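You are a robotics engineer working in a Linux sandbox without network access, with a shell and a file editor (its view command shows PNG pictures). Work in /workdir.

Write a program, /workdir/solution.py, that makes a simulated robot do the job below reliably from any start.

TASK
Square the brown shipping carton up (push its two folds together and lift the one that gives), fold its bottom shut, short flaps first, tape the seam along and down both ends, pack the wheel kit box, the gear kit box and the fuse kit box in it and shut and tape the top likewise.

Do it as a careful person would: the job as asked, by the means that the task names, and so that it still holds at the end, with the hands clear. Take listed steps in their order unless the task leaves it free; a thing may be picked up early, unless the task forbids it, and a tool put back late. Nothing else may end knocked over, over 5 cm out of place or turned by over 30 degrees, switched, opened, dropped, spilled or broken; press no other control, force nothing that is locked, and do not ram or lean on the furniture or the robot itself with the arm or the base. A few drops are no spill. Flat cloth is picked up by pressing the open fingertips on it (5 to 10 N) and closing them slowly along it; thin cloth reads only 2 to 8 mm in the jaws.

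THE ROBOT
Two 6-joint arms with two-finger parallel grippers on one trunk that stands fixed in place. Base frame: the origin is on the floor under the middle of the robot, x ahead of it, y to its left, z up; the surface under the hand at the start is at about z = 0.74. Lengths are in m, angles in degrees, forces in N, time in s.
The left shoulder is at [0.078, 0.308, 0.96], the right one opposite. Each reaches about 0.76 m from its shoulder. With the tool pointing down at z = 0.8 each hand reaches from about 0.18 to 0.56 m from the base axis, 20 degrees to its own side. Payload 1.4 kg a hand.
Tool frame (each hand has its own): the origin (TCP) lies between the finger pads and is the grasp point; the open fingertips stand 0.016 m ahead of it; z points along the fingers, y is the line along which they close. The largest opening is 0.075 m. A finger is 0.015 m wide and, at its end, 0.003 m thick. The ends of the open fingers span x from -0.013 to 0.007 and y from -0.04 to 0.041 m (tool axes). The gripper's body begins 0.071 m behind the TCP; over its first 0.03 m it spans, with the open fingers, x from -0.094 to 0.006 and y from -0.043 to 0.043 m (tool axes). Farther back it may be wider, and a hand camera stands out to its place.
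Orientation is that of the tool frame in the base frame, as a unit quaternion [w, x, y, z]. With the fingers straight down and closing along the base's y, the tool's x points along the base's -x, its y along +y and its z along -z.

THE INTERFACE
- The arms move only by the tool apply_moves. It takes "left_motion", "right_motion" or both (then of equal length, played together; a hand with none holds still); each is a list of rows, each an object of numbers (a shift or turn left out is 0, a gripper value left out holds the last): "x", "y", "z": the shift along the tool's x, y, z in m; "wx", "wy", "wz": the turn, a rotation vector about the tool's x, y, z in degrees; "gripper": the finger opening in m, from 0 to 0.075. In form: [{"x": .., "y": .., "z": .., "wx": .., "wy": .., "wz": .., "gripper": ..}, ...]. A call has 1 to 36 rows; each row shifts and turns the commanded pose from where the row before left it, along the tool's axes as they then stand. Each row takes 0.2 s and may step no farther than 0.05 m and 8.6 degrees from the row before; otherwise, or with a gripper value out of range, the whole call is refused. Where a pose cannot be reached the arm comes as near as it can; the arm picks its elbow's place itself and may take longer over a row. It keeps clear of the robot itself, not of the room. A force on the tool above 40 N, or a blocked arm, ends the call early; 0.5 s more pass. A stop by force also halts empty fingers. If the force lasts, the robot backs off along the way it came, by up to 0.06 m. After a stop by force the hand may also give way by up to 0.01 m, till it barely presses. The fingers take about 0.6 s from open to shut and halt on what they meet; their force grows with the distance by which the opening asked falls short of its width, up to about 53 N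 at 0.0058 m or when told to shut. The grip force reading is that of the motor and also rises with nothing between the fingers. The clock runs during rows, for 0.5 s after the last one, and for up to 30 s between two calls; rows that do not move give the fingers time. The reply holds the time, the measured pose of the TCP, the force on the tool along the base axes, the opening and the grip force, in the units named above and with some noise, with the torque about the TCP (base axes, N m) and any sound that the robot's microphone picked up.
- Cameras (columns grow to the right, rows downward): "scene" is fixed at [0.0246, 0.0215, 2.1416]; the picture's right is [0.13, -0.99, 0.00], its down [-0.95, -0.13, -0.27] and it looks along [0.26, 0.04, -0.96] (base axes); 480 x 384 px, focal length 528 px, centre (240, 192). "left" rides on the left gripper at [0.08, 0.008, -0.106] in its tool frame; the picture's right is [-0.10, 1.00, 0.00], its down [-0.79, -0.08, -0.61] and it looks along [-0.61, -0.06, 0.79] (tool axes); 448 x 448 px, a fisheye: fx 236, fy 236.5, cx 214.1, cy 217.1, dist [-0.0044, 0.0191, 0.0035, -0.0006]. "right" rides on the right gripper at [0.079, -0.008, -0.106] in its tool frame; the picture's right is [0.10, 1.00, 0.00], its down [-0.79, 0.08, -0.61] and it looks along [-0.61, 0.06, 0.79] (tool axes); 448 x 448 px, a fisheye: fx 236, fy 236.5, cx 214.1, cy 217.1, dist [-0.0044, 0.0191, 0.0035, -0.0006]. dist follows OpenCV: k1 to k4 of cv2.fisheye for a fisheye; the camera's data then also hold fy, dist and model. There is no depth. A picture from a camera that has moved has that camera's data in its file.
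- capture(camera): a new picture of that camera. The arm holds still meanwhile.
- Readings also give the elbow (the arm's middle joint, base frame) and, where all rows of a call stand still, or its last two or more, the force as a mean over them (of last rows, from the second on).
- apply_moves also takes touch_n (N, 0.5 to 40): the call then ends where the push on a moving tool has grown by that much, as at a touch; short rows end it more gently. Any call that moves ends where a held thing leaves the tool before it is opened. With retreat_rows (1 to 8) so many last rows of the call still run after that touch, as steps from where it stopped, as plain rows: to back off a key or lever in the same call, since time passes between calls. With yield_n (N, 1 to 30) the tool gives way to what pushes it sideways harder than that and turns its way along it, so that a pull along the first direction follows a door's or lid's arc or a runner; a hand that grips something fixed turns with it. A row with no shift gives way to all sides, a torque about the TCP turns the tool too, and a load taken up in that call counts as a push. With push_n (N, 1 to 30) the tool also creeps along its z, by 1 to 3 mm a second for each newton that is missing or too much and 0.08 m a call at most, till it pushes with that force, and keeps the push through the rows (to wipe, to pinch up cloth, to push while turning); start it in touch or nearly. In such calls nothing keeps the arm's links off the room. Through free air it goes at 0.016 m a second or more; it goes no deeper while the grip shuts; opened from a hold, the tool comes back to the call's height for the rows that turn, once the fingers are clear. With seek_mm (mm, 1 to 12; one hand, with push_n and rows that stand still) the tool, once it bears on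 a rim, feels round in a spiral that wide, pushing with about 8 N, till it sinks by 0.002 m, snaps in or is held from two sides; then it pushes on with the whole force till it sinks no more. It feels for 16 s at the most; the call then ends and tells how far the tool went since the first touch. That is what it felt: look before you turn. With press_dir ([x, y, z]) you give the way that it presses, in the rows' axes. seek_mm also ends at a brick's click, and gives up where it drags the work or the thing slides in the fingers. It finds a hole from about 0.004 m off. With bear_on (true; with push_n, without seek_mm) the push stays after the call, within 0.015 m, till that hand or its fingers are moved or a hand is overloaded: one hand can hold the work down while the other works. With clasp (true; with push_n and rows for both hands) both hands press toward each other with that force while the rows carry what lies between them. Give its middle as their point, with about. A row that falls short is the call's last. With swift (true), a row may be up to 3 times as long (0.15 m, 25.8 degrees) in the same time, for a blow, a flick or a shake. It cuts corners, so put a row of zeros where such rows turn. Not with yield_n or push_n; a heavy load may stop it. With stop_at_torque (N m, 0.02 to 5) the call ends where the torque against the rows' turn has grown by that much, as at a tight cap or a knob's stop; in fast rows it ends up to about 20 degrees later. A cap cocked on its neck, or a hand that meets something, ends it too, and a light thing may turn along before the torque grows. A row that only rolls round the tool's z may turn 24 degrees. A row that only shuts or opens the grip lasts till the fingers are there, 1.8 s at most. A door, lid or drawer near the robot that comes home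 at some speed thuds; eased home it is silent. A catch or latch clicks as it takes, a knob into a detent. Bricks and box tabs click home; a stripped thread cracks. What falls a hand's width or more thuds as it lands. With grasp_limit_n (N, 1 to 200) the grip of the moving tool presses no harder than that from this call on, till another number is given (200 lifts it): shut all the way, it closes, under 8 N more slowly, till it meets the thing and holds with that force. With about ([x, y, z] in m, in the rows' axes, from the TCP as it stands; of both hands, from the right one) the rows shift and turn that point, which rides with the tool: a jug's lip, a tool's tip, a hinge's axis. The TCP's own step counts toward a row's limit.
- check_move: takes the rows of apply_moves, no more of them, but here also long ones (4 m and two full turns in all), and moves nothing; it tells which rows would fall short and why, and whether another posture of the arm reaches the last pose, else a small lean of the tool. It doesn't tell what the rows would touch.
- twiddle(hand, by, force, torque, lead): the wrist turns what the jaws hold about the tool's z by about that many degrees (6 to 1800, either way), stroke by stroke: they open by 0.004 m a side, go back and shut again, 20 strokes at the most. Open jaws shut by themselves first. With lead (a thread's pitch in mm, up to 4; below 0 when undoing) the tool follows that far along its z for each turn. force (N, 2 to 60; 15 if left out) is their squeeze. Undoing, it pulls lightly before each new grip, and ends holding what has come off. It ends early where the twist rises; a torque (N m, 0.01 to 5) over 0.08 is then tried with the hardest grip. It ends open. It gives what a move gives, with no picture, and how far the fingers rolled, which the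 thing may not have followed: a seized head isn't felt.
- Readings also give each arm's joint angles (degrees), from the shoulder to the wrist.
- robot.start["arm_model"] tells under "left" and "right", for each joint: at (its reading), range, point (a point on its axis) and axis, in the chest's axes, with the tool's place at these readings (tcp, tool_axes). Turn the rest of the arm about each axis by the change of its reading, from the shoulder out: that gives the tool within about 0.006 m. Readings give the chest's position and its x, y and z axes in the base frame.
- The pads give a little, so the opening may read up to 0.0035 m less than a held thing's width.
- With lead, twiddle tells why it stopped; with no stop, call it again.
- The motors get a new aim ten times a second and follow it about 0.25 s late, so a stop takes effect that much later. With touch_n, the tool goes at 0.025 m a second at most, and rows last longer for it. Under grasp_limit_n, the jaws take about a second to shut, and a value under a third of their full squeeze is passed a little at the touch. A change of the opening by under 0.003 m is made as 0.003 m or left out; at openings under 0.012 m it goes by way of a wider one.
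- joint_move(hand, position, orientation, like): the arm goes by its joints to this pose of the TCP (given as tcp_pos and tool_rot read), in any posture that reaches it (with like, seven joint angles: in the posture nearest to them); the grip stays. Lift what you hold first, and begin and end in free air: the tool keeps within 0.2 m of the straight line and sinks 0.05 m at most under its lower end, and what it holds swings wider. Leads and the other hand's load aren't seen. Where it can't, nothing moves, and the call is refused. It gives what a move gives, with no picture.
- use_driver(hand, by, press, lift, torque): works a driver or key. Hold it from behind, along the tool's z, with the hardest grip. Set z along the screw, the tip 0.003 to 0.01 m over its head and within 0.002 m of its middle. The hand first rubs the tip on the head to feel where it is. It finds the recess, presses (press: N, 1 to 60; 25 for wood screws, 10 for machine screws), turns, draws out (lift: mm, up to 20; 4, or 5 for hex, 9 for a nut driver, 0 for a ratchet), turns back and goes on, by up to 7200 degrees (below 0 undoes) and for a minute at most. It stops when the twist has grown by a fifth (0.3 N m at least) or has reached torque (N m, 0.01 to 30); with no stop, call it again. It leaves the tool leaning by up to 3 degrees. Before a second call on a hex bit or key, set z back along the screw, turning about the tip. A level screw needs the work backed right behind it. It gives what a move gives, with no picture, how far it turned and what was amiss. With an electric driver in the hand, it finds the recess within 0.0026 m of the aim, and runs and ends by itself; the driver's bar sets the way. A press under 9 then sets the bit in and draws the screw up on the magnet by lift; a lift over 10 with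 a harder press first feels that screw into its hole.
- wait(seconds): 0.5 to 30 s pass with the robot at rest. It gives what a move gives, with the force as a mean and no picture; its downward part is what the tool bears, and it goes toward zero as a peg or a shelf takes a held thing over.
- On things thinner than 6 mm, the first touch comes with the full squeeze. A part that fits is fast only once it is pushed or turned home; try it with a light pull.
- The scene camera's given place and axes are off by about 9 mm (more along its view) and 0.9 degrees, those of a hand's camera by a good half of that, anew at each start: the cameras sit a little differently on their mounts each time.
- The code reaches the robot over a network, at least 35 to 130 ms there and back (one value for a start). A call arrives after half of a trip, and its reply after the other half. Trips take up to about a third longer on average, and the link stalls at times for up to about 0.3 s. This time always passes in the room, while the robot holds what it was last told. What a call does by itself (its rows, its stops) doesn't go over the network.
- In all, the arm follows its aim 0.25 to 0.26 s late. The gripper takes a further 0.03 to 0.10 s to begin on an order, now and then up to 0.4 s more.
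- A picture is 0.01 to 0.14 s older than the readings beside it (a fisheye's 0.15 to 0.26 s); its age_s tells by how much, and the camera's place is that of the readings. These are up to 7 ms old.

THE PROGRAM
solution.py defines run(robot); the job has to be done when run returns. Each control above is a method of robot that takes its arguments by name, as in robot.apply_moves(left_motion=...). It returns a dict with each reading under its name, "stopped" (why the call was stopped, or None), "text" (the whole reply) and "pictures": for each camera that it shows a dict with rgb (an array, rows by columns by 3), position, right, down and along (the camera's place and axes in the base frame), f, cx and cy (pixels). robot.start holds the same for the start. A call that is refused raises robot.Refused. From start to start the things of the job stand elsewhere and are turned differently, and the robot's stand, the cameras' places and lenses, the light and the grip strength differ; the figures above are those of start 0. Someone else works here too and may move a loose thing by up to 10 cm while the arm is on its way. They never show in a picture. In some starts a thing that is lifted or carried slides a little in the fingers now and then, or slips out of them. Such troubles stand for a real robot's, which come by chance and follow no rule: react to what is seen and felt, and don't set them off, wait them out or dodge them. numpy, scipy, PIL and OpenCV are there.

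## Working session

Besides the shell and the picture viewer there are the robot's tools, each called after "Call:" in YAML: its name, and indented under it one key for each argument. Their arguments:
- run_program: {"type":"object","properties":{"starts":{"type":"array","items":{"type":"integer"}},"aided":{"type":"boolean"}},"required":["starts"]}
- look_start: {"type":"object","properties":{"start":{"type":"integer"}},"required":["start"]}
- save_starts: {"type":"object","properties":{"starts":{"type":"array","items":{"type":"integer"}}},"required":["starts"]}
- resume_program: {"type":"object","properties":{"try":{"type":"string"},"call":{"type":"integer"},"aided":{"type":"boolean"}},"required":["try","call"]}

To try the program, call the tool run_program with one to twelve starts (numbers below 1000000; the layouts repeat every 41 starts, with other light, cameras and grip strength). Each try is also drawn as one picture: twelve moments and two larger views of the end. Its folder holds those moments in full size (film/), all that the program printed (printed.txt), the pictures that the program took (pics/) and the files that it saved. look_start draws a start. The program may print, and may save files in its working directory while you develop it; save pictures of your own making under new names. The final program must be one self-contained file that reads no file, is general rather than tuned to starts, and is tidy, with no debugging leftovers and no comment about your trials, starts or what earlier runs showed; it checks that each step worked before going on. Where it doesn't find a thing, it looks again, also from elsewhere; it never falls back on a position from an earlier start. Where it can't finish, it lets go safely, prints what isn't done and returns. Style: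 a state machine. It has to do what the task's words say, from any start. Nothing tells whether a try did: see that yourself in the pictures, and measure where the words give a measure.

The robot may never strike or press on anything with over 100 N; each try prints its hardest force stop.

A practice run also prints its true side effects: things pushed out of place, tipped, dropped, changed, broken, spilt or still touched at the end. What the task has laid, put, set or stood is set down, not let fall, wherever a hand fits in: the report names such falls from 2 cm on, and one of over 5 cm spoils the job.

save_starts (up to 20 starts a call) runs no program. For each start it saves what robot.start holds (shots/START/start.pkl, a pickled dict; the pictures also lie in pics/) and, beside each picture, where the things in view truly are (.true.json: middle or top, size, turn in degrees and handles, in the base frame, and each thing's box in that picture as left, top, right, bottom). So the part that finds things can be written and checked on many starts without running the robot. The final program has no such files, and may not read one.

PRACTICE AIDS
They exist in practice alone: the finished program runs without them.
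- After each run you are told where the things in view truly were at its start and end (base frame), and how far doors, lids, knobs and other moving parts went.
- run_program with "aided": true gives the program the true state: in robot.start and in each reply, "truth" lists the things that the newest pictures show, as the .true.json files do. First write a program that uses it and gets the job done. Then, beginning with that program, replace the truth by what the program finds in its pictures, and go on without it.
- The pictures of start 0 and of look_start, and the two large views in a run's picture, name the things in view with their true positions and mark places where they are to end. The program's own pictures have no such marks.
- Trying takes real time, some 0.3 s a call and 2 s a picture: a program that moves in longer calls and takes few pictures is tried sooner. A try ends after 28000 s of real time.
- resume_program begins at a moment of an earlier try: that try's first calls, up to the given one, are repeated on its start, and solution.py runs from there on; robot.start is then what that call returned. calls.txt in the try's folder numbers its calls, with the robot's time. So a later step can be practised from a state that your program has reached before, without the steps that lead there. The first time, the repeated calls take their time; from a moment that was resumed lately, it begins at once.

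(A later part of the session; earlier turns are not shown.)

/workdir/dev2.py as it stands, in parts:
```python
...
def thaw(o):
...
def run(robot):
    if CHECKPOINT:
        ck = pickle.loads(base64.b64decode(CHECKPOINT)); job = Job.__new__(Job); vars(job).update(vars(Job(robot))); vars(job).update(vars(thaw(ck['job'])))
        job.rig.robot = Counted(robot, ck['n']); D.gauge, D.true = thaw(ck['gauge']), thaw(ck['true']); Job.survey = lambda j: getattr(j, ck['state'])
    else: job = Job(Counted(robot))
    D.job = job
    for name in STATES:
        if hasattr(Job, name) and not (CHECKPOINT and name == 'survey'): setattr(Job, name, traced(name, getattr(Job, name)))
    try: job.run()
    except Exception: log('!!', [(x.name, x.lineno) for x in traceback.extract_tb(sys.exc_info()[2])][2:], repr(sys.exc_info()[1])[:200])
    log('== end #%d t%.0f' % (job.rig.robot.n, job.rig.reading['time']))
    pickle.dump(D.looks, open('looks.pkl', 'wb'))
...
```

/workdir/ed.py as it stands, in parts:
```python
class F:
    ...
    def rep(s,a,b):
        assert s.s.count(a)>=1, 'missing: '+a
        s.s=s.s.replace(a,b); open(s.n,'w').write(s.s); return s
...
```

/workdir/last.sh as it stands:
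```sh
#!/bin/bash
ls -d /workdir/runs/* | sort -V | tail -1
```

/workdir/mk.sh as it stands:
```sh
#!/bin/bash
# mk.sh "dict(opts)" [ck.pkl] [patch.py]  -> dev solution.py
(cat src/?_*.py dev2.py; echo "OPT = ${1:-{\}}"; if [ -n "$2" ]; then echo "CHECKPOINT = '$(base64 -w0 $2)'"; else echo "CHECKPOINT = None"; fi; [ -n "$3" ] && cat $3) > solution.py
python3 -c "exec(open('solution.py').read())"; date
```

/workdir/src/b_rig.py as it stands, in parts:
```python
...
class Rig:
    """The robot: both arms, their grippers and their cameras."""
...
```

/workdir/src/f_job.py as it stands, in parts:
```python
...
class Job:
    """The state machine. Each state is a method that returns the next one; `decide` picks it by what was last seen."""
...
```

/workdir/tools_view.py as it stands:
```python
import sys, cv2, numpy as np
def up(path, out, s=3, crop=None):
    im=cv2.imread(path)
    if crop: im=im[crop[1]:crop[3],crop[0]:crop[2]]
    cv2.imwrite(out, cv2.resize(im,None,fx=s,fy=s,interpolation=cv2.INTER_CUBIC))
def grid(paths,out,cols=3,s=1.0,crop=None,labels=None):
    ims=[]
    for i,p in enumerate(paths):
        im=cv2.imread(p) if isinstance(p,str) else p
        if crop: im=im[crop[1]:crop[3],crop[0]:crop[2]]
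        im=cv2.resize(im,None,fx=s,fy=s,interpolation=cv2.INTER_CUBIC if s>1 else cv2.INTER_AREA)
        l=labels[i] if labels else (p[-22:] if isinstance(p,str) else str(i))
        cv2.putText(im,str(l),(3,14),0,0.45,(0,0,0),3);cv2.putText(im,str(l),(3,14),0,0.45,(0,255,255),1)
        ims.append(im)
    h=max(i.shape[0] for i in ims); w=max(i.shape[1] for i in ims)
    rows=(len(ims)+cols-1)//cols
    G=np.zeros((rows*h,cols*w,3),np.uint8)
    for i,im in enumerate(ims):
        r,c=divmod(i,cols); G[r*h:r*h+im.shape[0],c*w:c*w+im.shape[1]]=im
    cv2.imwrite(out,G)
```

```bash
cd /workdir; cat src/e_skills.py
```

```text
# ---------------------------------------------------------------- squaring the carton up and moving it

SHUT, OPEN = dict.fromkeys(HANDS, 0.0), dict.fromkeys(HANDS, 0.075)
TRAVEL = dict(arc=True, step=0.05, turn=8)


def reachable(*keys, margin=3):
    return all(inverse(hand, goal)[1] > margin for key in keys for hand, goal in key.items())


def eased(hand, goal, about=None):
    """The goal, leant about the fingertips (or that point) toward the shoulder as far as the arm needs to reach it."""
    about = goal.at(TIP) if about is None else about
    axis = np.cross(about - shoulder(hand), Z)
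    leant = (Pose(about, rot(axis, angle)) @ goal.shifted(-about) for angle in range(0, 61, 3))
    return next((pose for pose in leant if reachable({hand: pose}, margin=5)), goal)


def raised(key, by):
    return {hand: eased(hand, goal.free().shifted(by * Z)) for hand, goal in key.items()}


def pointing(hand, points):
    """The most upright way for the fingers to touch all of these points, or None."""
    for pitch in range(10, 56, 5):
        R = down(azimuth(np.mean(points, 0) - shoulder(hand)), pitch)
        if reachable(*({hand: touch(point, R)} for point in points), margin=12):
            return R


def slide(rig, carton, place, turn):
    """Press on the flat carton with the fingertips, slide it to the place and turn it."""
    way = heading(90 - turn / 2)
    arm = way * min(np.array([0.155, 0.095]) / np.maximum(np.abs(way @ carton.pose.R)[::2], 1e-6))

    def tracks(arms, turn):
        return {hand: [carton.moved(t * (place - carton.pose.p), t * turn).pose.at(arm @ carton.pose.R) + 0.004 * Z
                       for t in np.linspace(0, 1, 5)] for hand, arm in arms.items()}

    place = np.r_[place[:2], carton.pose.p[2]]
    paths = tracks({'left': arm, 'right': -arm}, turn)
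    if pointing('left', paths['left']) is None:
        paths, turn = tracks({'right': np.zeros(3)}, 0), 0
    tools = {hand: pointing(hand, path) for hand, path in paths.items()}
    if any(R is None for R in tools.values()):
        raise Trouble('the flat carton is out of reach')
    drags = {hand: np.vstack([np.zeros(3), -2.8 * unit(np.diff(path, axis=0) + 1e-9)]) for hand, path in paths.items()}
    keys = [{hand: touch(paths[hand][k], R, force=5.5 * Z + drags[hand][k]) for hand, R in tools.items()} for k in range(5)]
    rig.move(raised(keys[0], 0.05), grip=dict.fromkeys(tools, 0.0), **TRAVEL)
    rig.move(raised(keys[0], 0.005), *keys, step=0.012, turn=3, rest=1)
    rig.move(raised(keys[-1], 0.005), raised(keys[-1], 0.06))
    return carton.moved(place - carton.pose.p, turn)


def ridge(angle):
    """Where the fold that gives is, from the carton's foot, at that spread."""
    return np.array([0, -Carton.LENGTH / 2 - Carton.WIDTH * cos(angle), Carton.WIDTH * sin(angle)])


def block(lean, force, gap=0.0):
    """The left fingertips on the table, against the fold that stays down."""
    return touch((0, Carton.LENGTH / 2 + 0.003 + gap, 0), down(0, 0, -lean), force=(0, force, 5))


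def prise(rig, carton, push):
    """Push the two folds together and lift the right one."""
    def hands(angle, force, gap=0.0):
        tip = ridge(angle) - (0, 0.005 + gap, np.interp(angle, [0, 8, 90], [0, 0.003, 0.02]))
        tool = down(0, 15, np.interp(angle, [8, 45, 100], [-3, 5, 20]))
        return carton.foot.key(left=block(35 + max(angle - 30, 0) / 5, force, gap),
                               right=touch(tip, tool, force=(0, -force, 3 if angle == 0 else -1.5)))

    rig.move(raised(hands(0, 0, 0.012), 0.05), grip=SHUT, **TRAVEL)
    rig.move(raised(hands(0, 0, 0.012), 0.006), hands(0, 0, 0.012), hands(0, 6), hands(0, push), step=0.01, rest=2)
    rig.move(hands(8, push), hands(16, 0.8 * push), step=0.005)
    rig.move(hands(26, 10), hands(40, 6), *(hands(angle, 3.5) for angle in (55, 70, 85, 100)), step=0.012)
    rig.move(*(hands(angle, 0) for angle in (85, 70, 55, 40)), hands(30, 0, 0.02), step=0.02)
    rig.move(raised(hands(60, 0, 0.075), 0.04))
    return carton.opened(45)


def square(rig, carton, most, hold):
    """Straddle the upper right fold and bend the walls past square, since they spring back."""
    def fork(angle, effort=1.0):
        lead = min(0.012, 0.025 * cos(angle) / sin(angle)) - 0.003
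        tip = ridge(angle) + (0, lead, np.interp(angle, [70, 95], [-0.012, -0.02]))
        goal = touch(tip, down(0, 15, 25), (0, -0.03, 0.016),
                     -effort * np.interp(angle, [45, 70, 100, 135], [0, 2.5, 3.5, 2]) * Y)
        return goal.loaded(goal.at((0, 0.03, 0.016)), effort * np.interp(angle, [85, 105, 135], [0, 7, 6]) * Z)

    foot, first = carton.foot, carton.spread
    away = foot.key(left=block(48, 0, 0.012), right=fork(first, 0).shifted(-0.025 * Y))
    rig.move(raised(away, 0.06), grip={'left': 0.0, 'right': 0.06}, **TRAVEL)
    rig.move(raised(away, 0.006), foot.key(left=block(48, 0, 0.012), right=fork(first, 0).shifted(-0.012 * Y)),
             *(foot.key(left=block(48, 3), right=fork(a)) for a in np.linspace(first, 105, 7)), step=0.012)
    rig.move(foot.key(left=block(48, 0, 0.04).free().shifted(0.03 * Z)),
             foot.key(left=block(35, 0, 0.14).free().shifted(0.16 * Z)))
    rig.move(*(foot.key(right=fork(a)) for a in np.linspace(110, most, 5)), step=0.01)
    rig.wait(hold)
    rig.move(*(foot.key(right=fork(a, k)) for a, k in zip(np.linspace(most, 85, 7), np.linspace(0.7, 0, 7))), step=0.012)
    rig.move(foot.key(right=fork(85, 0).shifted((0, -0.03, 0.05))))
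    return carton.opened(90)


def clasp(site, point, pitch, gap=0.0, force=0.0):
    """The closed fingertips of both hands against the end walls, on either side of the point."""
    return site.key(**{hand: touch(point + side * (0.116 + gap) * Y, down(0, pitch, -38 * side), (-0.003, 0, 0.016),
                                   side * force * Y) for hand, side in SIDE.items()})


def tumble(rig, carton, place):
    """Lift the carton by its end walls, off its centre, so that it swings by a quarter turn, and set it down."""
    pivot = np.array([(-0.028, 0, 0), (-0.04, 0, -0.008), (-0.032, 0, 0)][carton.turns])
    after, site = carton.tipped(90).placed(place, 90), carton.site
    top = max(carton.tipped(a).pose.p[2] + (rot(Y, a) @ pivot)[2] for a in range(0, 91, 10)) + 0.012
    end = rot(Y, 90) @ pivot

    def aloft(t, height, pitch):
        between = site.toward(after.site, t)
        point = (pivot + t * (end - pivot)) * [1, 1, 0] + (height - between.p[2]) * Z
        return clasp(between, point, pitch, force=5.5)

    low = site.at(pivot)[2]
    last = next((pitch for pitch in range(-15, 15, 3) if reachable(aloft(1, top, pitch))), 15)
    first = min(last + 70, 62)
    rig.move(raised(clasp(site, pivot, first, 0.04), 0.1), grip=SHUT, **TRAVEL)
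    rig.move(clasp(site, pivot, first, 0.02))
    rig.move(clasp(site, pivot, first), aloft(0, low, first), step=0.008)
    rig.move(*(aloft(t, low + rise * (top - low), first + roll * (last - first))
               for t, rise, roll in ((0.1, 0.4, 0.15), (0.5, 0.8, 0.45), (0.9, 1, 0.8), (1, 1, 1))), step=0.012, turn=4, rest=2)
    rig.move(clasp(after.site, end - 0.004 * Z, last, force=5.5), clasp(after.site, end, last, 0.003),
             clasp(after.site, end, last + 10, 0.025), step=0.008)
    rig.move(raised(clasp(after.site, end, 20, 0.05), 0.1))
    return after


def shift(rig, carton, place, yaw):
    """Take the standing carton by its end walls and slide it to the place and the direction."""
    after = carton.placed(place, yaw)
    sites = [carton.site.toward(after.site, t) for t in np.linspace(0, 1, 5)]

    def ease(hand, pitch):
        return min(15, *(inverse(hand, clasp(site, 0 * Z, pitch, 0.02)[hand])[1] for site in sites))

    pitches = {hand: max(range(10, 71, 5), key=functools.partial(ease, hand)) for hand in HANDS}

    def hands(site, gap=0.0, force=0.0):
        return {hand: clasp(site, 0 * Z, pitch, gap, force)[hand] for hand, pitch in pitches.items()}

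    rig.move(raised(hands(sites[0], 0.035), 0.13), grip=SHUT, **TRAVEL)
    rig.move(hands(sites[0], 0.02))
    rig.move(hands(sites[0]), *(hands(site, force=6) for site in sites), hands(sites[-1], 0.02), step=0.008, turn=3)
    rig.move(raised(hands(sites[-1], 0.035), 0.13))
    return after


# ---------------------------------------------------------------- folding the flaps


class Pusher:
    """A hand whose open fingertips stand side by side on a flap. It is called with a place (how far in from the
    hinge, how far above it) and the force (outward, upward) that the flap answers with, and gives the goal."""

    def __init__(self, hand, site, side, along=0.0):
        self.hand, self.site, self.side = hand, site, side
        self.hinge = side * (0.111 if side[1] else 0.077) + along * Y + (0.047 if side[1] else 0.051) * Z
        self.tilt = 14 * unit((self.hinge - site.local(shoulder(hand))) * [1, 1, 0]) @ np.cross(Z, side)

    def __call__(self, inward, up, out=0.0, lift=0.0, lean=35):
        tool = rot(self.side, self.tilt) @ down(azimuth(-self.side), lean)
        point = self.hinge + up * Z + (0.003 - inward) * self.side
        return {self.hand: self.site @ touch(point, tool, (-0.01, 0, 0.016), out * self.side + lift * Z)}


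def crease(rig, push, brace, stiffness, hold):
    """Fold a flap down level while the other hand braces the wall opposite, and let it spring back."""
    strokes = [(0, 0.058, 1.5, 0), (0.02, 0.058, 4, 0), (0.04, 0.055, 7, 0), (0.05, 0.042, 4.5, 2),
               (0.058, 0.026, 3, 3), (0.06, 0.006, 1, 4)]
    rig.move(push(-0.02, 0.058) | brace(-0.02, 0), step=0.02)
    rig.move(*(push(inward, up, stiffness * out, stiffness * lift) | brace(0, 0, stiffness * out)
               for inward, up, out, lift in strokes), step=0.01)
    rig.wait(hold)
    rig.move(push(0.045, 0.05) | brace(0, 0), push(-0.01, 0.07) | brace(-0.02, 0), step=0.02)


def end_pushers(carton):
    return Pusher('left', carton.site, Y), Pusher('right', carton.site, -Y)


def crease_short(rig, carton, hand):
    push, brace = end_pushers(carton)[::SIDE[hand]]
    rig.move(raised(push(-0.035, 0.058) | brace(-0.035, 0), 0.05), grip=dict.fromkeys(HANDS, 0.055), **TRAVEL)
    crease(rig, push, brace, 1.0, 0.5)
    rig.move(raised(push(-0.01, 0.07) | brace(-0.03, 0.06), 0.04))
    return carton.folded(50, carton.upper(push.side))


def overfold_short(rig, carton, hold):
    """Bend both short flaps deep into the carton, so that they spring back no farther than to level."""
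    left, right = end_pushers(carton)

    def both(*place, **lean):
        return left(*place, **lean) | right(*place, **lean)

    rig.move(both(0.01, 0.1), grip=dict.fromkeys(HANDS, 0.055), **TRAVEL)
    rig.move(both(0.02, 0.07), both(0.045, 0.045, 1, 1), both(0.058, 0, 0, 4), both(0.048, -0.035, -1, 4, lean=27),
             both(0.03, -0.045, -3, 3, lean=20), both(0.018, -0.045, -5, 2, lean=20), step=0.01)
    rig.wait(hold)
    rig.move(both(0.045, -0.035, lean=27), both(0.058, 0), both(0.045, 0.05), both(0.01, 0.11), step=0.015)
    return carton.folded(90, carton.upper(Y), carton.upper(-Y))


class Poker(Pusher):
    """The left hand at the far long flap, which it can only reach from the carton's end."""

    def __init__(self, site):
        super().__init__('left', site, X, 0.045)

    def __call__(self, inward, up, out=0.0, lift=0.0, lean=35):
        point = self.hinge + up * Z + (0.006 - inward) * X
        return self.site.key(left=touch(point, rot(Y, lean) @ down(-90, 42), force=(out, 0, lift)))


def crease_long(rig, carton, hand):
    push, brace = (Poker(carton.site), Pusher('right', carton.site, -X, 0.04))[::SIDE[hand]]
    rig.move(raised(push(-0.035, 0.058) | brace(-0.035, 0), 0.06), grip={'left': 0.0, 'right': 0.055}, **TRAVEL)
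    crease(rig, push, brace, 1.4, 4)
    rig.move(raised(push(-0.01, 0.07) | brace(-0.03, 0.06), 0.04))
    return carton.folded(52, carton.upper(push.side))


def straddle(site, up, force=0.0):
    """The left fingertips over the two long flaps, one on each."""
    return site.key(left=touch((0, 0.045, 0.051 + up), down(-90, 42), (0, 0, 0.014), force * Z))


def hold_shut(rig, carton):
    rig.move(straddle(carton.site, 0.09), grip={'left': 0.07}, **TRAVEL)
    rig.move(straddle(carton.site, 0.06), straddle(carton.site, 0.03, 3), straddle(carton.site, 0.004, 16), step=0.01)
    return carton.folded(90, carton.upper(X), carton.upper(-X))


# ---------------------------------------------------------------- the tape gun

TAPING_GRASP = Pose(Gun.GRIP, down(180, -20))


def holding(pose, grasp, weight=4.3):
    return (pose @ grasp).loaded(pose.at(Gun.CENTRE), -weight * Z)


def take_gun(rig, gun, grasp):
    rig.move(raised({'right': gun.pose @ grasp}, 0.09), grip={'right': 0.06}, **TRAVEL)
    rig.move({'right': gun.pose @ grasp}, step=0.015, rest=2)
    if not 0.018 < rig.grip('right', 0.0) < 0.028:
        raise Trouble('the fingers missed the handle of the tape gun')


def lay_gun(rig, gun, grasp):
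    rig.move({'right': holding(gun.pose.shifted(0.008 * Z), grasp)}, {'right': gun.pose @ grasp}, step=0.015, rest=2)
    rig.grip('right', 0.06)
    rig.move(raised({'right': gun.pose @ grasp}, 0.1))


def handy(gun, margin):
    """Whether the gun lies so that the right hand can take it for taping."""
    return reachable(*({'right': gun.pose.shifted(up * Z) @ TAPING_GRASP} for up in (0, 0.04)), margin=margin)


def turn_gun(rig, gun, after):
    over = [pose.shifted(0.012 * Z) for pose in (gun.pose, after.pose)]
    grasps = [Pose(Gun.GRIP, down(0, pitch)) for pitch in range(10, 51, 5)]
    grasp = next((g for g in grasps if reachable(*({'right': pose @ g} for pose in over), margin=8)), grasps[-1])
    take_gun(rig, gun, grasp)
    rig.move(*({'right': holding(pose, grasp)} for pose in over), step=0.015, turn=4)
    lay_gun(rig, after, grasp)
    return after


def rolling(site, along, up, slope, out=0.0, lift=0.0):
    """The gun on the seam, with the roller at that place, the handle at that slope, and a force on the roller."""
    R = rot(X, slope) @ np.column_stack([-Y, Z, -X])
    roller = np.array([0, along, up])
    goal = holding(Pose(roller - R @ Gun.ROLLER, R), TAPING_GRASP)
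    return site.key(right=goal.loaded(roller, np.array([0, out, lift])))


def tape(rig, carton):
    """Roll the tape up the far end, along the seam and down the near end, and cut it there."""
    site, end, top = carton.site, 0.123, 0.065
    roll, press = functools.partial(rolling, site), Poker(site)
    rig.move(roll(-0.18, 0.15, 90), arc=True, step=0.04, turn=6)
    rig.move(roll(-end - 0.03, 0.07, 100), roll(-end - 0.025, 0.005, 100), step=0.015, rest=1)
    rig.move(roll(-end, 0.005, 100), roll(-end, 0.005, 100, -6), roll(-end, 0.05, 100, -6), roll(-end, 0.062, 100, -3),
             roll(-0.11, 0.07, 98), roll(-0.094, 0.07, 95), roll(-0.092, top, 95, -1, 6), roll(-0.08, top, 90, -1, 8),
             roll(-0.04, top, 75, 0, 8), step=0.005, turn=4)
    rig.move(straddle(site, 0.03))
    rig.move(press(-0.024, 0.04), grip={'left': 0.0})
    rig.move(press(0.018, 0.02), press(0.018, 0.003, 0, 16), step=0.012)
    rig.move(roll(0.04, top, 60, 0, 8), roll(0.1, top, 35, 0, 8), step=0.008, turn=4)
    rig.move(roll(0.115, top, 30, 0, 7), roll(0.125, top, 30, 0, 3), roll(0.132, 0.06, 30), roll(0.13, 0.035, 30),
             roll(end, 0.035, 30, 6), roll(end, -0.01, 30, 6), roll(end, -0.01, 57, 4), step=0.005, turn=4, rest=1)
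    rig.move(roll(end + 0.04, 0, 55), step=0.008)
    rig.move(roll(end + 0.04, 0.12, 55), roll(-0.1, 0.12, 75), roll(-0.18, 0.15, 90))


# ---------------------------------------------------------------- the kit boxes


def grasp_of(kit, along=0.0, pitch=0.0, lean=0.0):
    """The tool's pose in the kit's own axes: across its width, near its top."""
    return touch((along, 0, kit.size[2] - 0.022), down(0, pitch, lean))


def take_kit(rig, hand, kit, grasp):
    rig.move(raised({hand: kit.pose @ grasp}, 0.15), grip={hand: 0.075}, **TRAVEL)
    rig.move(raised({hand: kit.pose @ grasp}, 0.04))
    rig.move({hand: kit.pose @ grasp}, step=0.012, rest=2)
    if abs(rig.grip(hand, 0.0, 12) - kit.size[1]) > 0.006:
        raise Trouble('the fingers missed the ' + kit.name)


def carried(pose, grasp, up):
    return (pose.shifted(up * Z) @ grasp).loaded(pose.p, -1.0 * Z)


def set_kit(rig, hand, kit, grasp, rise):
    rig.move({hand: carried(kit.pose, grasp, 0.01)}, step=0.015)
    rig.move({hand: (kit.pose @ grasp).loaded(kit.pose.p, 1.5 * Z)}, step=0.005, rest=2)
    rig.grip(hand, kit.size[1] + 0.006)
    rig.move(raised({hand: kit.pose @ grasp}, 0.035), step=0.012)
    rig.move(raised({hand: kit.pose @ grasp}, rise))
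    return kit


def hand_over(rig, kit, place):
    """The left hand sets the kit down where the right one reaches it."""
    kit = kit.headed(-90)
    after = kit.but(pose=Pose((*place, TABLE), rot(Z, -90)))
    beside = Pose((kit.pose.p[0], min(kit.pose.p[1], place[1] + 0.1), kit.pose.p[2]), after.pose.R)
    grasps = (grasp_of(kit, 0, pitch, lean) for lean in range(0, 40, 3) for pitch in (8, 16))
    grasp = next((g for g in grasps if reachable(*({'left': carried(pose, g, 0.015)} for pose in (kit.pose, beside)))), None)
    if grasp is None:
        raise Trouble('the %s is out of reach' % kit.name)
    take_kit(rig, 'left', kit, grasp)
    rig.move(*({'left': carried(pose, grasp, 0.012)} for pose in (kit.pose, beside, after.pose.shifted(0.008 * Z))), step=0.02)
    return set_kit(rig, 'left', after, grasp, 0.15)


def stow(rig, kit, carton, berth):
    """The right hand sets the kit on the carton's floor."""
    across, along, off, pitch = berth
    kit = kit.headed(90)
    after = kit.but(pose=carton.site @ Pose((across, along, -0.047), rot(Y, -math.copysign(6, across)) @ rot(Z, 90)))
    grasp = grasp_of(kit, off, pitch)
    take_kit(rig, 'right', kit, grasp)
    rig.move(*({'right': eased('right', carried(pose, grasp, 0.2))} for pose in (kit.pose, after.pose)))
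    rig.move({'right': carried(after.pose, grasp, 0.14)}, step=0.015)
    return set_kit(rig, 'right', after, grasp, 0.18)
```

```bash
cd /workdir; cat src/f_job.py; cat ed.py lib.py
```

```text
# ---------------------------------------------------------------- the job

SURVEY = {
    'left': [(16, 41, 49, 66, 58, 82), (22, 16, 136, -15, 45, 77), (-8, 2, 117, 65, 48, 97), (64, 1, 98, 78, 142, 82),
             (69, -29, 108, 72, 130, 59), (47, 14, 123, 21, 131, -51), (41, 29, 93, 69, 91, -89), (-8, 23, 77, 69, 45, -59)],
    'right': [(-31, 0, 146, 9, 54, 84), (39, -23, 120, 71, 141, 40), (-30, 44, 73, 77, 58, 46), (-6, 43, 40, 79, 115, 37),
              (13, 30, 88, 79, 127, -56), (30, 4, 115, 58, 128, -90), (9, 17, 76, 75, 59, -69), (-38, 24, 80, 65, 77, -67)]}
BERTHS = [(0.034, -0.03, 0.022, -3), (-0.034, 0.0, 0.0, 0), (0.034, 0.058, -0.023, 18)]
PARK = {'left': Pose((0.3, 0.42, 1.03), down(0, 20))}
SIGHT = unit([-0.12, 0, 1])


class Job:
    """The state machine. Each state is a method that returns the next one; `decide` picks it by what was last seen."""

    def __init__(self, robot):
        self.rig, self.tries = Rig(robot), collections.Counter()
        self.carton, self.gun, self.kits = Carton(), Gun(), kits()
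        self.taped, self.packed = 0, 0

    def run(self):
        state = self.survey
        while state:
            state = state()

    def viewpoint(self, hand, target, turn=0, pitch=45, distance=0.36):
        R = down(azimuth(target - shoulder(hand)) + turn, pitch)
        return {hand: eased(hand, Pose(target - R @ (self.rig.arms[hand].mount.p + distance * SIGHT), R), target)}

    def survey(self):
        rig, views = self.rig, []
        for pair in zip(*SURVEY.values()):
            rig.move({hand: forward(hand, np.array(q, float)) for hand, q in zip(HANDS, pair)}, rest=1, **TRAVEL)
            views += [rig.view(hand) for hand in HANDS]
        errors, share = calibrate(views, {hand: arm.mount for hand, arm in rig.arms.items()})
        for hand, arm in rig.arms.items():
            arm.errors = errors[hand]
        for view in views:
            view.pose = camera_pose(view.hand, view.q, rig.arms[view.hand].mount, errors[view.hand])
        self.carton, self.gun, *self.kits = (thing.found(views) for thing in (self.carton, self.gun, *self.kits))
        self.mat, self.gun_home = np.median([kit.pose.p for kit in self.kits], 0), self.gun
        return self.look

    def place(self, step):
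        x, y, _ = self.mat
        near, right = max(x - 0.135, 0.39), max(y - 0.44, -0.28)
        return np.array({'spin': (x - 0.07, y - 0.35), 'square': (near, y - 0.385), 'fold': (near, min(y - 0.22, -0.05)),
                         'tape': (max(near, 0.435), min(y - 0.225, -0.1)), 'pack': (near, right),
                         'stage': (max(x - 0.155, 0.31), right + (0.225, 0.23, 0.28)[self.packed % 3]), 'gun': (max(x - 0.07, 0.42), y - 0.69)}[step])

    def astray(self, step, yaw, distance=0.02, turn=5):
        return (np.linalg.norm(self.carton.pose.p[:2] - self.place(step)) > distance
                or abs(wrap(self.carton.yaw - yaw, 360 if self.carton.spread < 10 else 180)) > turn)

    def look(self):
        centre = self.carton.pose.p * [1, 1, 0] + max(self.carton.pose.p[2], 0.83) * Z
        self.rig.move(self.viewpoint('left', centre) | self.viewpoint('right', centre, 25), grip=OPEN, rest=1, **TRAVEL)
        self.carton = self.carton.refined([self.rig.view(hand) for hand in HANDS])
        return self.decide

    def decide(self):
        carton = self.carton
        if carton.spread < 10:
            return self.lay if self.astray('square', 90) else self.open
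        if carton.turns == 0 and abs(carton.spread - 90) > 5:
            return self.square
        if self.taped == 2:
            return self.finish
        if carton.turns != (1, 3)[self.taped]:
            return self.tumble
        if self.taped and self.packed < 3:
            return self.pack
        return self.fold_short if min(carton.flaps[carton.upper(side)] for side in (Y, -Y)) < 83 else self.fold_long

    def lay(self):
        turn = wrap(90 - self.carton.yaw)
        self.carton = slide(self.rig, self.carton, self.place('spin' if abs(turn) > 40 else 'square'), np.clip(turn, -40, 40))
        return self.look

    def open(self):
        self.tries['open'] += 1
        self.carton = prise(self.rig, self.carton, min(16 + 4 * self.tries['open'], 28))
        return self.look

    def square(self):
        self.tries['square'] += 1
        self.carton = square(self.rig, self.carton, 135, 6 * self.tries['square'])
        return self.look

    def tumble(self):
        if self.carton.turns == 1 and self.astray('fold', 90, 0.06, 12):
            self.carton = shift(self.rig, self.carton, self.place('fold'), 90)
        else:
            self.carton = tumble(self.rig, self.carton, self.place('fold'))
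        return self.look

    def pack(self):
        kit = self.kits[self.packed]
        if self.astray('pack', 90, 0.03, 8):
            self.carton = shift(self.rig, self.carton, self.place('pack'), 90)
        elif not reachable({'right': carried(kit.headed(90).pose, grasp_of(kit, *BERTHS[self.packed][2:]), 0.015)}):
            self.rig.move(self.viewpoint('left', kit.pose.p, 0, 20, 0.3), grip=OPEN, rest=1, **TRAVEL)
            kit = kit.refined([self.rig.view('left')])
            self.kits[self.packed] = hand_over(self.rig, kit, self.place('stage'))
        else:
            self.rig.move(PARK | self.viewpoint('right', kit.pose.p, 0, 15, 0.34), grip=OPEN, rest=1, **TRAVEL)
            kit = kit.refined([self.rig.view('right')])
            self.kits[self.packed] = stow(self.rig, kit, self.carton, BERTHS[self.packed])
            self.packed += 1
        return self.look

    def fold_short(self):
        carton = self.carton
        fresh = [hand for hand in HANDS if carton.flaps[carton.upper(SIDE[hand] * Y)] < 30]
        if self.astray('fold', 90, 0.04, 10):
            self.carton = shift(self.rig, carton, self.place('fold'), 90)
        elif fresh:
            self.carton = crease_short(self.rig, carton, fresh[-1])
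        else:
            self.carton = overfold_short(self.rig, carton, 8)
        return self.look

    def fold_long(self):
        carton = self.carton
        fresh = [hand for hand in HANDS if carton.flaps[carton.upper(SIDE[hand] * X)] < 35]
        if self.astray('tape', 125, 0.025, 7):
            self.carton = shift(self.rig, carton, self.place('tape'), 125)
        elif fresh:
            self.carton = crease_long(self.rig, carton, fresh[-1])
        else:
            return self.tape
        return self.look

    def find_gun(self):
        target = self.gun.pose.at((-0.02, 0, 0))
        self.rig.move(self.viewpoint('right', target, 0, 10, 0.3), grip={'right': 0.075}, rest=1, **TRAVEL)
        self.gun = self.gun.refined([self.rig.view('right')])

    def tape(self):
        rig = self.rig
        self.carton = hold_shut(rig, self.carton)
        self.find_gun()
        if not handy(self.gun, 3):
            way = np.r_[self.place('gun') - self.gun.pose.p[:2], 0]
            guns = (self.gun.moved(t * way, turn) for t in (0, 0.5, 1) for turn in range(0, 80 - round(self.gun.yaw), 5))
            self.gun = turn_gun(rig, self.gun, next(gun for gun in guns if handy(gun, 9)))
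            self.find_gun()
        take_gun(rig, self.gun, TAPING_GRASP)
        above = {'right': eased('right', holding(self.gun.pose.shifted(0.15 * Z), TAPING_GRASP))}
        rig.move(above, step=0.02)
        tape(rig, self.carton)
        rig.move(above, arc=True, step=0.04, turn=6)
        lay_gun(rig, self.gun, TAPING_GRASP)
        rig.move(raised({'left': rig.goal('left')}, 0.05))
        self.taped += 1
        return self.look

    def finish(self):
        if abs(wrap(self.gun.yaw - self.gun_home.yaw)) > 15:
            self.find_gun()
            self.gun = turn_gun(self.rig, self.gun, self.gun_home)


def run(robot):
    Job(robot).run()
class F:
    def __init__(s,name): s.n='/workdir/'+name; s.s=open(s.n).read()
    def rep(s,a,b):
        assert s.s.count(a)>=1, 'missing: '+a
        s.s=s.s.replace(a,b); open(s.n,'w').write(s.s); return s
    def cut(s,a,b,new):
        i=s.s.index(a); j=s.s.index(b,i+1) if b else len(s.s); s.s=s.s[:i]+new+s.s[j:]; open(s.n,'w').write(s.s); return s
import pickle, sys, time, glob, os
for _f in ('a_arms','b_rig','c_calib','d_things'): exec(compile(open('/workdir/src/%s.py'%_f).read(),_f,'exec'))
def draw(view,things,s=2,rows=290,color=(0,255,0)):
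    im=cv2.resize(view.rgb[:rows,:,::-1],None,fx=s,fy=s,interpolation=cv2.INTER_CUBIC)
    for k,t in enumerate(things):
        for v,u in view.project(t.seen(view)[0]).T: cv2.circle(im,(int((u+.5)*s*4),int((v+.5)*s*4)),3,[(0,255,0),(255,0,255),(255,255,0),(0,0,255),(255,0,0)][k%5],-1,cv2.LINE_AA,2)
    return im
from tools_view import grid
```

```bash
cd /workdir; export OMP_NUM_THREADS=1; python3 - <<'E'
from ed import F
F('dev2.py').rep("job = Job.__new__(Job); vars(job).update(vars(Job(robot))); vars(job).update(vars(thaw(ck['job'])))",
 "init = Rig.__init__; Rig.__init__ = lambda g, r: None; job = Job(robot); Rig.__init__ = init; vars(job).update(vars(thaw(ck['job'])))")
E
./mk.sh "dict(truth='Carton', stop='job.rig.robot.n>260 or job.taped', peek='overfold_short:8\$|hold_shut:2|tape:(7|13|14)\$')" runs/045_start32/ck_72.pkl
```

```text
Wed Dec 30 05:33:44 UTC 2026
```

Call:
resume_program:
  try: "runs/045_start32"
  call: 72
  aided: true

```text
start 32: the program ran to its end; ended at 211 s after 30 calls; force stops 0; side effects: none; picture: runs/047_start32/film.png
truly, at the start (base frame, m): brown shipping carton middle [0.425, -0.16, 0.742], turned -90.0 degrees; wheel kit box middle [0.425, 0.185, 0.765], turned -90.0 degrees; brown shipping carton inside top [0.38, -0.16, 0.818], turned -90.0 degrees; gear kit box middle [0.517, 0.185, 0.768], turned -90.0 degrees; fuse kit box middle [0.337, 0.185, 0.762], turned -90.0 degrees; oak board middle [0.35, 0.44, 0.865], turned -90.0 degrees; battery lead middle [0.444, 0.623, 0.854], turned -90.0 degrees; brown shipping carton back wall middle [0.425, -0.31, 0.751], turned to 178.0 degrees (shut 90.0, open 0.0); battery lead middle [0.48, 0.623, 0.854], turned -90.0 degrees; brown shipping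 carton back bottom flap middle [0.336, -0.31, 0.751], turned to 0.0 degrees (shut 90.0, open 0.0); sanding block middle [0.51, 0.4, 0.865], turned -90.0 degrees; brown shipping carton back top flap middle [0.514, -0.31, 0.751], turned to 0.0 degrees (shut 90.0, open 0.0); brown shipping carton front bottom flap middle [0.336, -0.16, 0.742], turned to 0.0 degrees (shut 90.0, open 0.0); brown shipping carton left wall middle [0.425, -0.125, 0.748], turned to 2.0 degrees (shut 90.0, open 0.0); brown shipping carton left bottom flap middle [0.34, -0.125, 0.748], turned to 0.0 degrees (shut 90.0, open 0.0); brown shipping carton front top flap middle [0.514, -0.16, 0.742], turned to 0.0 degrees (shut 90.0, open 0.0)
truly, at the end (base frame, m): brown shipping carton middle [0.439, -0.088, 0.866], turned -15.0 degrees; wheel kit box middle [0.425, 0.185, 0.765], turned -90.0 degrees; brown shipping carton inside top [0.459, -0.014, 0.911], turned -15.0 degrees; gear kit box middle [0.517, 0.185, 0.768], turned -90.0 degrees; fuse kit box middle [0.337, 0.185, 0.762], turned -90.0 degrees; brown shipping carton left bottom flap middle [0.38, 0.001, 0.951], turned to 3.7 degrees (shut 90.0, open 0.0); brown shipping carton front bottom flap middle [0.439, -0.088, 0.955], turned to -1.3 degrees (shut 90.0, open 0.0); brown shipping carton left wall middle [0.378, 0.003, 0.866], turned to 66.8 degrees (shut 90.0, open 0.0); brown shipping carton back bottom flap middle [0.533, 0.035, 0.955], turned to -1.4 degrees (shut 90.0, open 0.0); brown shipping carton left top flap middle [0.378, 0.003, 0.782], turned to 0.0 degrees (shut 90.0, open 0.0); brown shipping carton right bottom flap middle [0.589, -0.053, 0.951], turned to 8.6 degrees (shut 90.0, open 0.0); brown shipping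 carton back wall middle [0.533, 0.034, 0.866], turned to 113.2 degrees (shut 90.0, open 0.0); brown shipping carton front top flap middle [0.439, -0.087, 0.778], turned to 0.8 degrees (shut 90.0, open 0.0); brown shipping carton right wall middle [0.594, -0.056, 0.866], turned to 66.8 degrees (shut 90.0, open 0.0); order board middle [0.425, 0.185, 0.744], turned -90.0 degrees; brown shipping carton back top flap middle [0.532, 0.033, 0.778], turned to 1.0 degrees (shut 90.0, open 0.0)
truly, parts that move: brown shipping carton back wall turns from 90 (shut) to 0 (open) degrees: 178 at the start, 94.8 to 178 on the way, 113.2 at the end; brown shipping carton back bottom flap turns from 90 (shut) to 0 (open) degrees: 0 at the start, -14.3 to 0 on the way, -1.4 at the end; brown shipping carton back top flap turns from 90 (shut) to 0 (open) degrees: 0 at the start, 0 to 1.3 on the way, 1 at the end; brown shipping carton front bottom flap turns from 90 (shut) to 0 (open) degrees: 0 at the start, -11.3 to 0 on the way, -1.3 at the end; brown shipping carton left wall turns from 90 (shut) to 0 (open) degrees: 2 at the start, 2 to 85.2 on the way, 66.8 at the end; brown shipping carton left bottom flap turns from 90 (shut) to 0 (open) degrees: 0 at the start, 0 to 15.9 on the way, 3.7 at the end; brown shipping carton front top flap turns from 90 (shut) to 0 (open) degrees: 0 at the start, -8.6 to 0.8 on the way, 0.8 at the end; brown shipping carton right bottom flap turns from 90 (shut) to 0 (open) degrees: -0 at the start, -0 to 25.5 on the way, 8.6 at the end
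```

```bash
cd /workdir; cat runs/047_start32/log.txt | cut -c1-190
```

```text
== fold_short #72 t149
  . #73 crease_short:2 r p[0.394 -0.204 1.012] e[0 -1 -1] er[0 1 -1] F[-5 2 -4] ff[0 0 0] g55
  . #73 crease_short:2 l p[0.374 0.114 0.953] e[2 3 -2] er[0 1 2] F[0 -1 3] ff[0 0 0] g55
  . #74 crease:4 r p[0.391 -0.190 0.963] e[-1 -1 0] er[0 1 0] F[5 -1 2] ff[0 0 0] g55
  . #74 crease:4 l p[0.370 0.098 0.902] e[-3 3 -3] er[1 1 0] F[0 1 3] ff[0 0 0] g55
  . #75 crease:5 r p[0.424 -0.108 0.956] e[37 0 46] er[3 -9 -3] F[-1 -8 21] ff[0 -1 4] g54
  . #75 crease:5 l p[0.377 0.077 0.908] e[3 1 3] er[0 0 0] F[-1 2 4] ff[0 1 0] g54
  . #77 crease:8 r p[0.394 -0.178 0.974] e[2 0 -1] er[0 0 -1] F[0 2 -2] ff[0 0 0] g55
  . #77 crease:8 l p[0.375 0.097 0.904] e[2 1 -1] er[0 0 0] F[5 -2 0] ff[0 0 0] g55
  . #78 crease_short:4 r p[0.393 -0.178 1.016] e[1 0 1] er[0 -1 0] F[-6 1 -3] ff[0 0 0] g55
  . #78 crease_short:4 l p[0.378 0.104 1.007] e[5 -1 3] er[-1 -1 0] F[-1 -2 -3] ff[0 0 0] g55
  . #79 look:2 l p[0.282 0.052 1.058] e[1 1 3] er[0 0 0] F[4 -2 4] ff[0 0 0] g75
  . #79 look:2 r p[0.312 -0.169 1.058] e[1 0 2] er[0 0 0] F[5 -2 3] ff[0 0 0] g75
  r Car [0.387 -0.043 0.862] y112 t1 sp69 [4 -2 11 -1]- e[-35 -2] -16 s16 f[-4 2 39 1] fit0.08
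== fold_short #81 t163
  . #82 shift:13 l p[0.331 0.099 0.990] e[3 2 -3] er[1 -1 -1] F[0 0 3] ff[0 0 0] g0
  . #82 shift:13 r p[0.441 -0.186 0.991] e[1 -2 -2] er[0 0 0] F[-8 2 -5] ff[0 0 0] g0
  . #83 shift:14 l p[0.333 0.085 0.861] e[0 3 -2] er[0 1 0] F[2 1 3] ff[0 0 0] g0
  . #83 shift:14 r p[0.433 -0.172 0.863] e[-1 -2 0] er[0 0 0] F[-3 -1 1] ff[0 0 0] g0
  . #84 shift:15 l p[0.388 0.087 0.862] e[1 1 -1] er[0 0 0] F[3 -1 0] ff[0 0 0] g0
  . #84 shift:15 r p[0.387 -0.185 0.864] e[-1 1 1] er[0 0 0] F[-6 2 -1] ff[0 0 0] g0
  . #85 shift:16 l p[0.393 0.101 0.993] e[6 0 0] er[0 -1 0] F[-1 -1 -3] ff[0 0 0] g0
  . #85 shift:16 r p[0.393 -0.203 0.992] e[6 -2 -1] er[0 -1 0] F[1 1 -2] ff[0 0 0] g0
  . #86 look:2 l p[0.289 0.048 1.058] e[0 1 3] er[0 -1 0] F[4 -1 4] ff[0 0 0] g75
  . #86 look:2 r p[0.318 -0.172 1.059] e[1 -1 3] er[0 0 0] F[2 -2 3] ff[0 0 0] g75
  r Car [0.412 -0.056 0.862] y122 t1 sp65 [4 -2 9 -1]- e[-13 5] -36 s4 f[0 0 2 0] fit0.01
== fold_short #88 t177
  . #89 shift:13 l p[0.332 0.073 0.990] e[2 2 -3] er[1 -1 -1] F[0 -1 3] ff[0 0 0] g0
  . #89 shift:13 r p[0.493 -0.188 0.991] e[3 -3 -2] er[-1 0 0] F[-10 2 -4] ff[0 0 0] g0
  . #90 shift:14 l p[0.334 0.063 0.856] e[-4 5 -7] er[1 2 0] F[1 1 3] ff[0 0 0] g0
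  . #90 shift:14 r p[0.482 -0.175 0.864] e[0 -2 1] er[0 0 0] F[1 -1 1] ff[0 0 0] g0
  . #91 shift:15 l p[0.390 0.087 0.865] e[3 1 2] er[0 0 0] F[4 -2 0] ff[0 0 0] g0
  . #91 shift:15 r p[0.389 -0.186 0.862] e[2 0 0] er[0 0 0] F[-2 1 -2] ff[0 0 0] g0
  . #92 shift:16 l p[0.393 0.101 0.993] e[6 0 0] er[0 -2 0] F[0 -2 -4] ff[0 0 0] g0
  . #92 shift:16 r p[0.393 -0.201 0.992] e[5 0 0] er[0 -1 0] F[1 2 -2] ff[0 0 0] g0
  . #93 look:2 l p[0.291 0.049 1.059] e[2 3 4] er[-1 -1 0] F[3 -1 4] ff[0 0 0] g75
  . #93 look:2 r p[0.318 -0.172 1.057] e[0 -1 1] er[0 0 0] F[3 -2 3] ff[0 0 0] g75
  r Car [0.444 -0.050 0.862] y143 t1 sp63 [4 -2 9 -1]- e[-81 18] -54 s2 f[0 0 0 0] fit0.07
== fold_short #95 t192
  . #96 shift:13 l p[0.326 0.041 0.990] e[4 1 -2] er[0 0 1] F[0 0 3] ff[0 0 0] g0
  . #96 shift:13 r p[0.563 -0.144 0.995] e[1 -2 4] er[0 0 -1] F[-10 4 -2] ff[0 0 0] g0
  . #97 shift:14 l p[0.332 0.038 0.857] e[-1 7 -6] er[2 1 1] F[-1 -1 2] ff[0 0 0] g0
  . #97 shift:14 r p[0.549 -0.135 0.865] e[-2 -1 4] er[0 0 -1] F[-12 2 -1] ff[0 0 0] g0
  . #98 shift:15 l p[0.389 0.087 0.863] e[2 1 0] er[0 0 0] F[5 -2 -1] ff[0 0 0] g0
  . #98 shift:15 r p[0.391 -0.186 0.861] e[2 0 1] er[0 0 0] F[4 2 -3] ff[0 0 0] g0
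  . #99 shift:16 l p[0.393 0.101 0.994] e[6 0 1] er[0 -2 0] F[0 -1 -3] ff[0 0 0] g0
  . #99 shift:16 r p[0.393 -0.201 1.000] e[4 0 9] er[0 -3 0] F[0 1 -2] ff[0 0 0] g0
  . #100 look:2 l p[0.290 0.048 1.058] e[1 1 2] er[0 0 0] F[4 -2 4] ff[0 0 0] g75
  . #100 look:2 r p[0.319 -0.171 1.054] e[1 -1 -2] er[0 0 0] F[-4 0 -4] ff[0 0 0] g74
  r Car [0.480 -0.031 0.862] y164 t1 sp67 [4 -1 9 -1]- e[-107 3] -71 s-4 f[0 0 0 0] fit0.06
== fold_short #102 t211
!! [('state', 1361), ('fold_short', 1177), ('shift', 850), ('move', 269), ('orders', 209)] Trouble('the right hand cannot reach [ 0.4  -0.14  1.05]')
== end #102 t211
```

View /workdir/runs/047_start32/film.png

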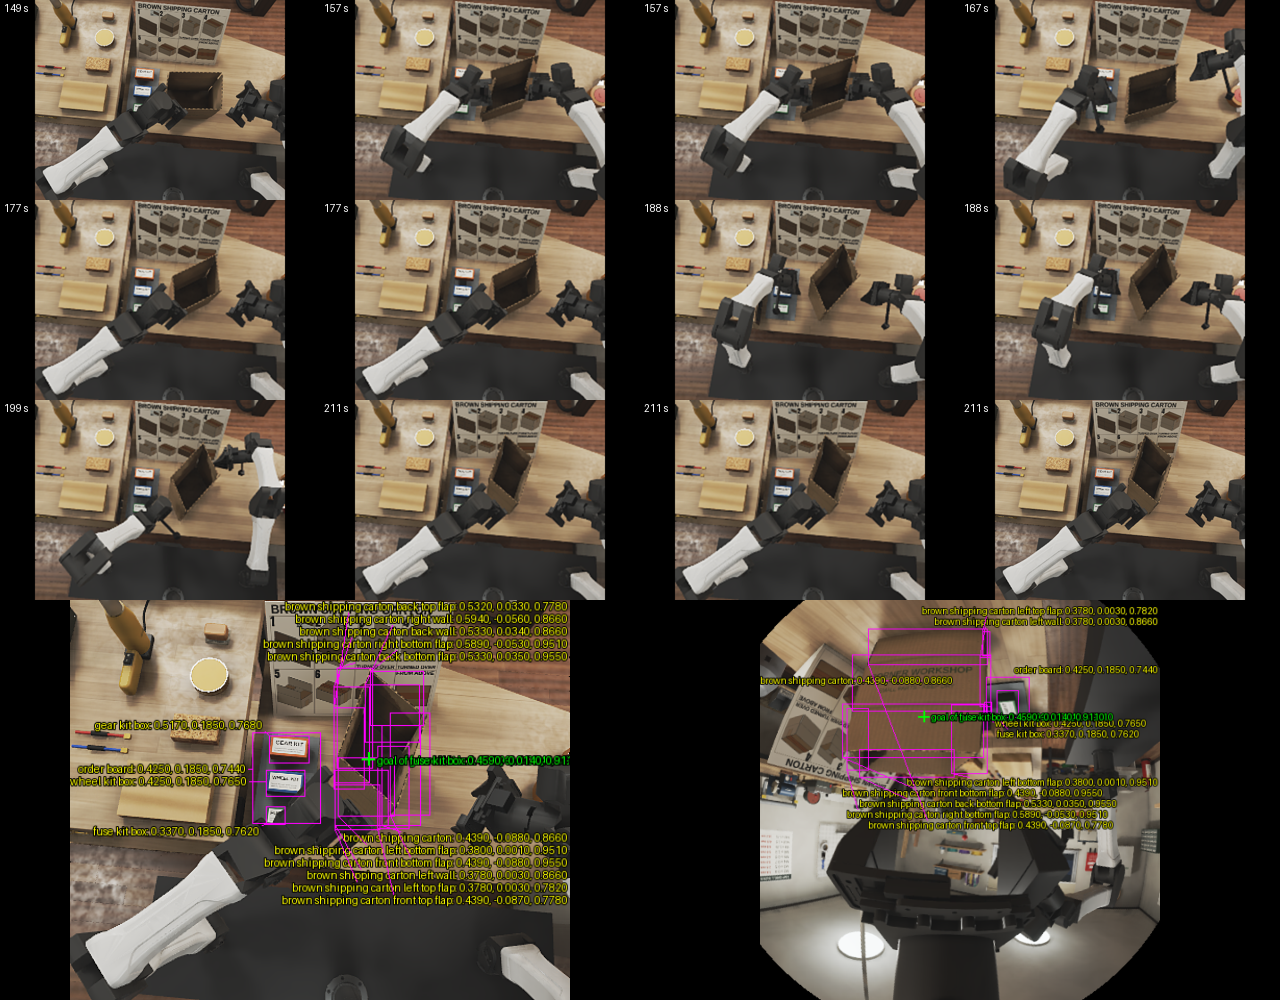

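```bash
cd /workdir; tail -8 runs/045_start32/log.txt | cut -c1-190; ls runs/047_start32/film runs/047_start32/pics | head -50; cat vp.sh; cat exp/e21.py | head -70
```

```text
  . #69 tumble:22 l p[0.388 0.115 0.993] e[1 -1 3] er[-0 -1 -0] F[4 -1 3] ff[0 0 0] g0
  . #69 tumble:22 r p[0.389 -0.217 0.993] e[2 -1 3] er[-0 -0 -0] F[5 -1 3] ff[0 0 0] g0
  . #70 look:2 l p[0.289 0.046 1.059] e[0 -1 3] er[-1 -0 -0] F[4 -2 4] ff[0 0 0] g75
  . #70 look:2 r p[0.317 -0.171 1.059] e[-0 0 3] er[-0 -0 -0] F[4 -0 3] ff[0 0 0] g75
  refined Carton [0.381 -0.046 0.863] y94 t1 sp88 [0 0 -0 0][0 0 -0 0] fit0.20 1s
     true    [0.381 -0.046 0.862] y94 t1 sp85 [0 0 -0 0][-0 1 0 1] e[-1 0 1] 0.4
== fold_short #72 t149
== end #72 t149
runs/047_start32/film:
00_149s.png
01_157s.png
02_157s.png
03_167s.png
04_177s.png
05_177s.png
06_188s.png
07_188s.png
08_199s.png
09_211s.png
10_211s.png
11_211s.png

runs/047_start32/pics:
091_right.json
091_right.png
100_left.json
100_left.png
101_right.json
101_right.png
109_left.json
109_left.png
110_right.json
110_right.png
117_left.json
117_left.png
118_right.json
118_right.png
126_left.json
126_left.png
127_right.json
127_right.png
#!/bin/bash
# vp.sh cam n cols scale [crop]  -> v/a.png of last n pictures of that camera in last run
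python3 -c "
from tools_view import *
import glob,subprocess
d='${RUN}' or subprocess.check_output('./last.sh').decode().strip()
p=sorted(glob.glob(d+'/pics/*$1.png'))[-$2:]
grid(p,'v/a.png',$3,$4,${5:-None},[x.split('/')[-1][:-4] for x in p])"
def run(robot):
    g = Rig(robot)
    r = g.cap('scene'); walls(r); cstate(r)
    Hh = {h: np.array(part(r, h + ' wall')['centre']) + 0.047 * Z for h in ('left', 'right')}
    yaw = 3; loc = (-0.01, 0, 0.016)
    N = {h: s * (rot(Z, yaw) @ Y) for h, s in (('left', 1), ('right', -1))}
    def ori(h): return rot(Y, -10) @ down(yaw - 90 * (1 if h == 'left' else -1), 35)
    def pose(h, d, z, F=0.0, Fz=0.0):
        return pt_cmd(h, Hh[h] + z * Z + (0.003 - d) * N[h], ori(h), loc, F * N[h] + Fz * Z)
    g.go(left=(g.cmd['left'][0] + 0.08 * Z + 0.04 * Y, down(0, 15, -35)), right=(g.cmd['right'][0] + 0.08 * Z - 0.04 * Y, down(0, 15, 35)))
    g.go(left=pose('left', -0.04, 0.03), right=pose('right', -0.04, 0.062), lg=0.055, rg=0.055)
    A, B = 'right', 'left'
    for d, F in ((0.01, 2), (0.02, 3), (0.03, 4), (0.035, 5), (0.04, 6), (0.04, 7.5), (0.04, 9)):
        g.go(**{A: pose(A, d, 0.062, F), B: pose(B, 0, 0.02, F)}, step=0.008, show=False)
        g.show([A])
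        r = g.cap('scene'); walls(r)
        if part(r, 'right bottom flap')['now'] > 30: break
    g.cap('right')
    for d, z, Fh, Fz in ((0.05, 0.045, 4, 2), (0.06, 0.03, 3, 3), (0.06, 0.015, 2, 4), (0.06, 0, 0, 4), (0.055, -0.015, 0, 4), (0.05, -0.03, 0, 4), (0.04, -0.04, 0, 4), (0.03, -0.05, 0, 4), (0.03, -0.06, 0, 4), (0.04, -0.04, 0, 0), (0.055, -0.01, 0, 0), (0.055, 0.04, 0, 0)):
        g.go(**{A: pose(A, d, z, Fh, Fz), B: pose(B, 0, 0.02, Fh)}, step=0.008, show=False)
        g.show([A])
        r = g.cap('scene'); walls(r)
```

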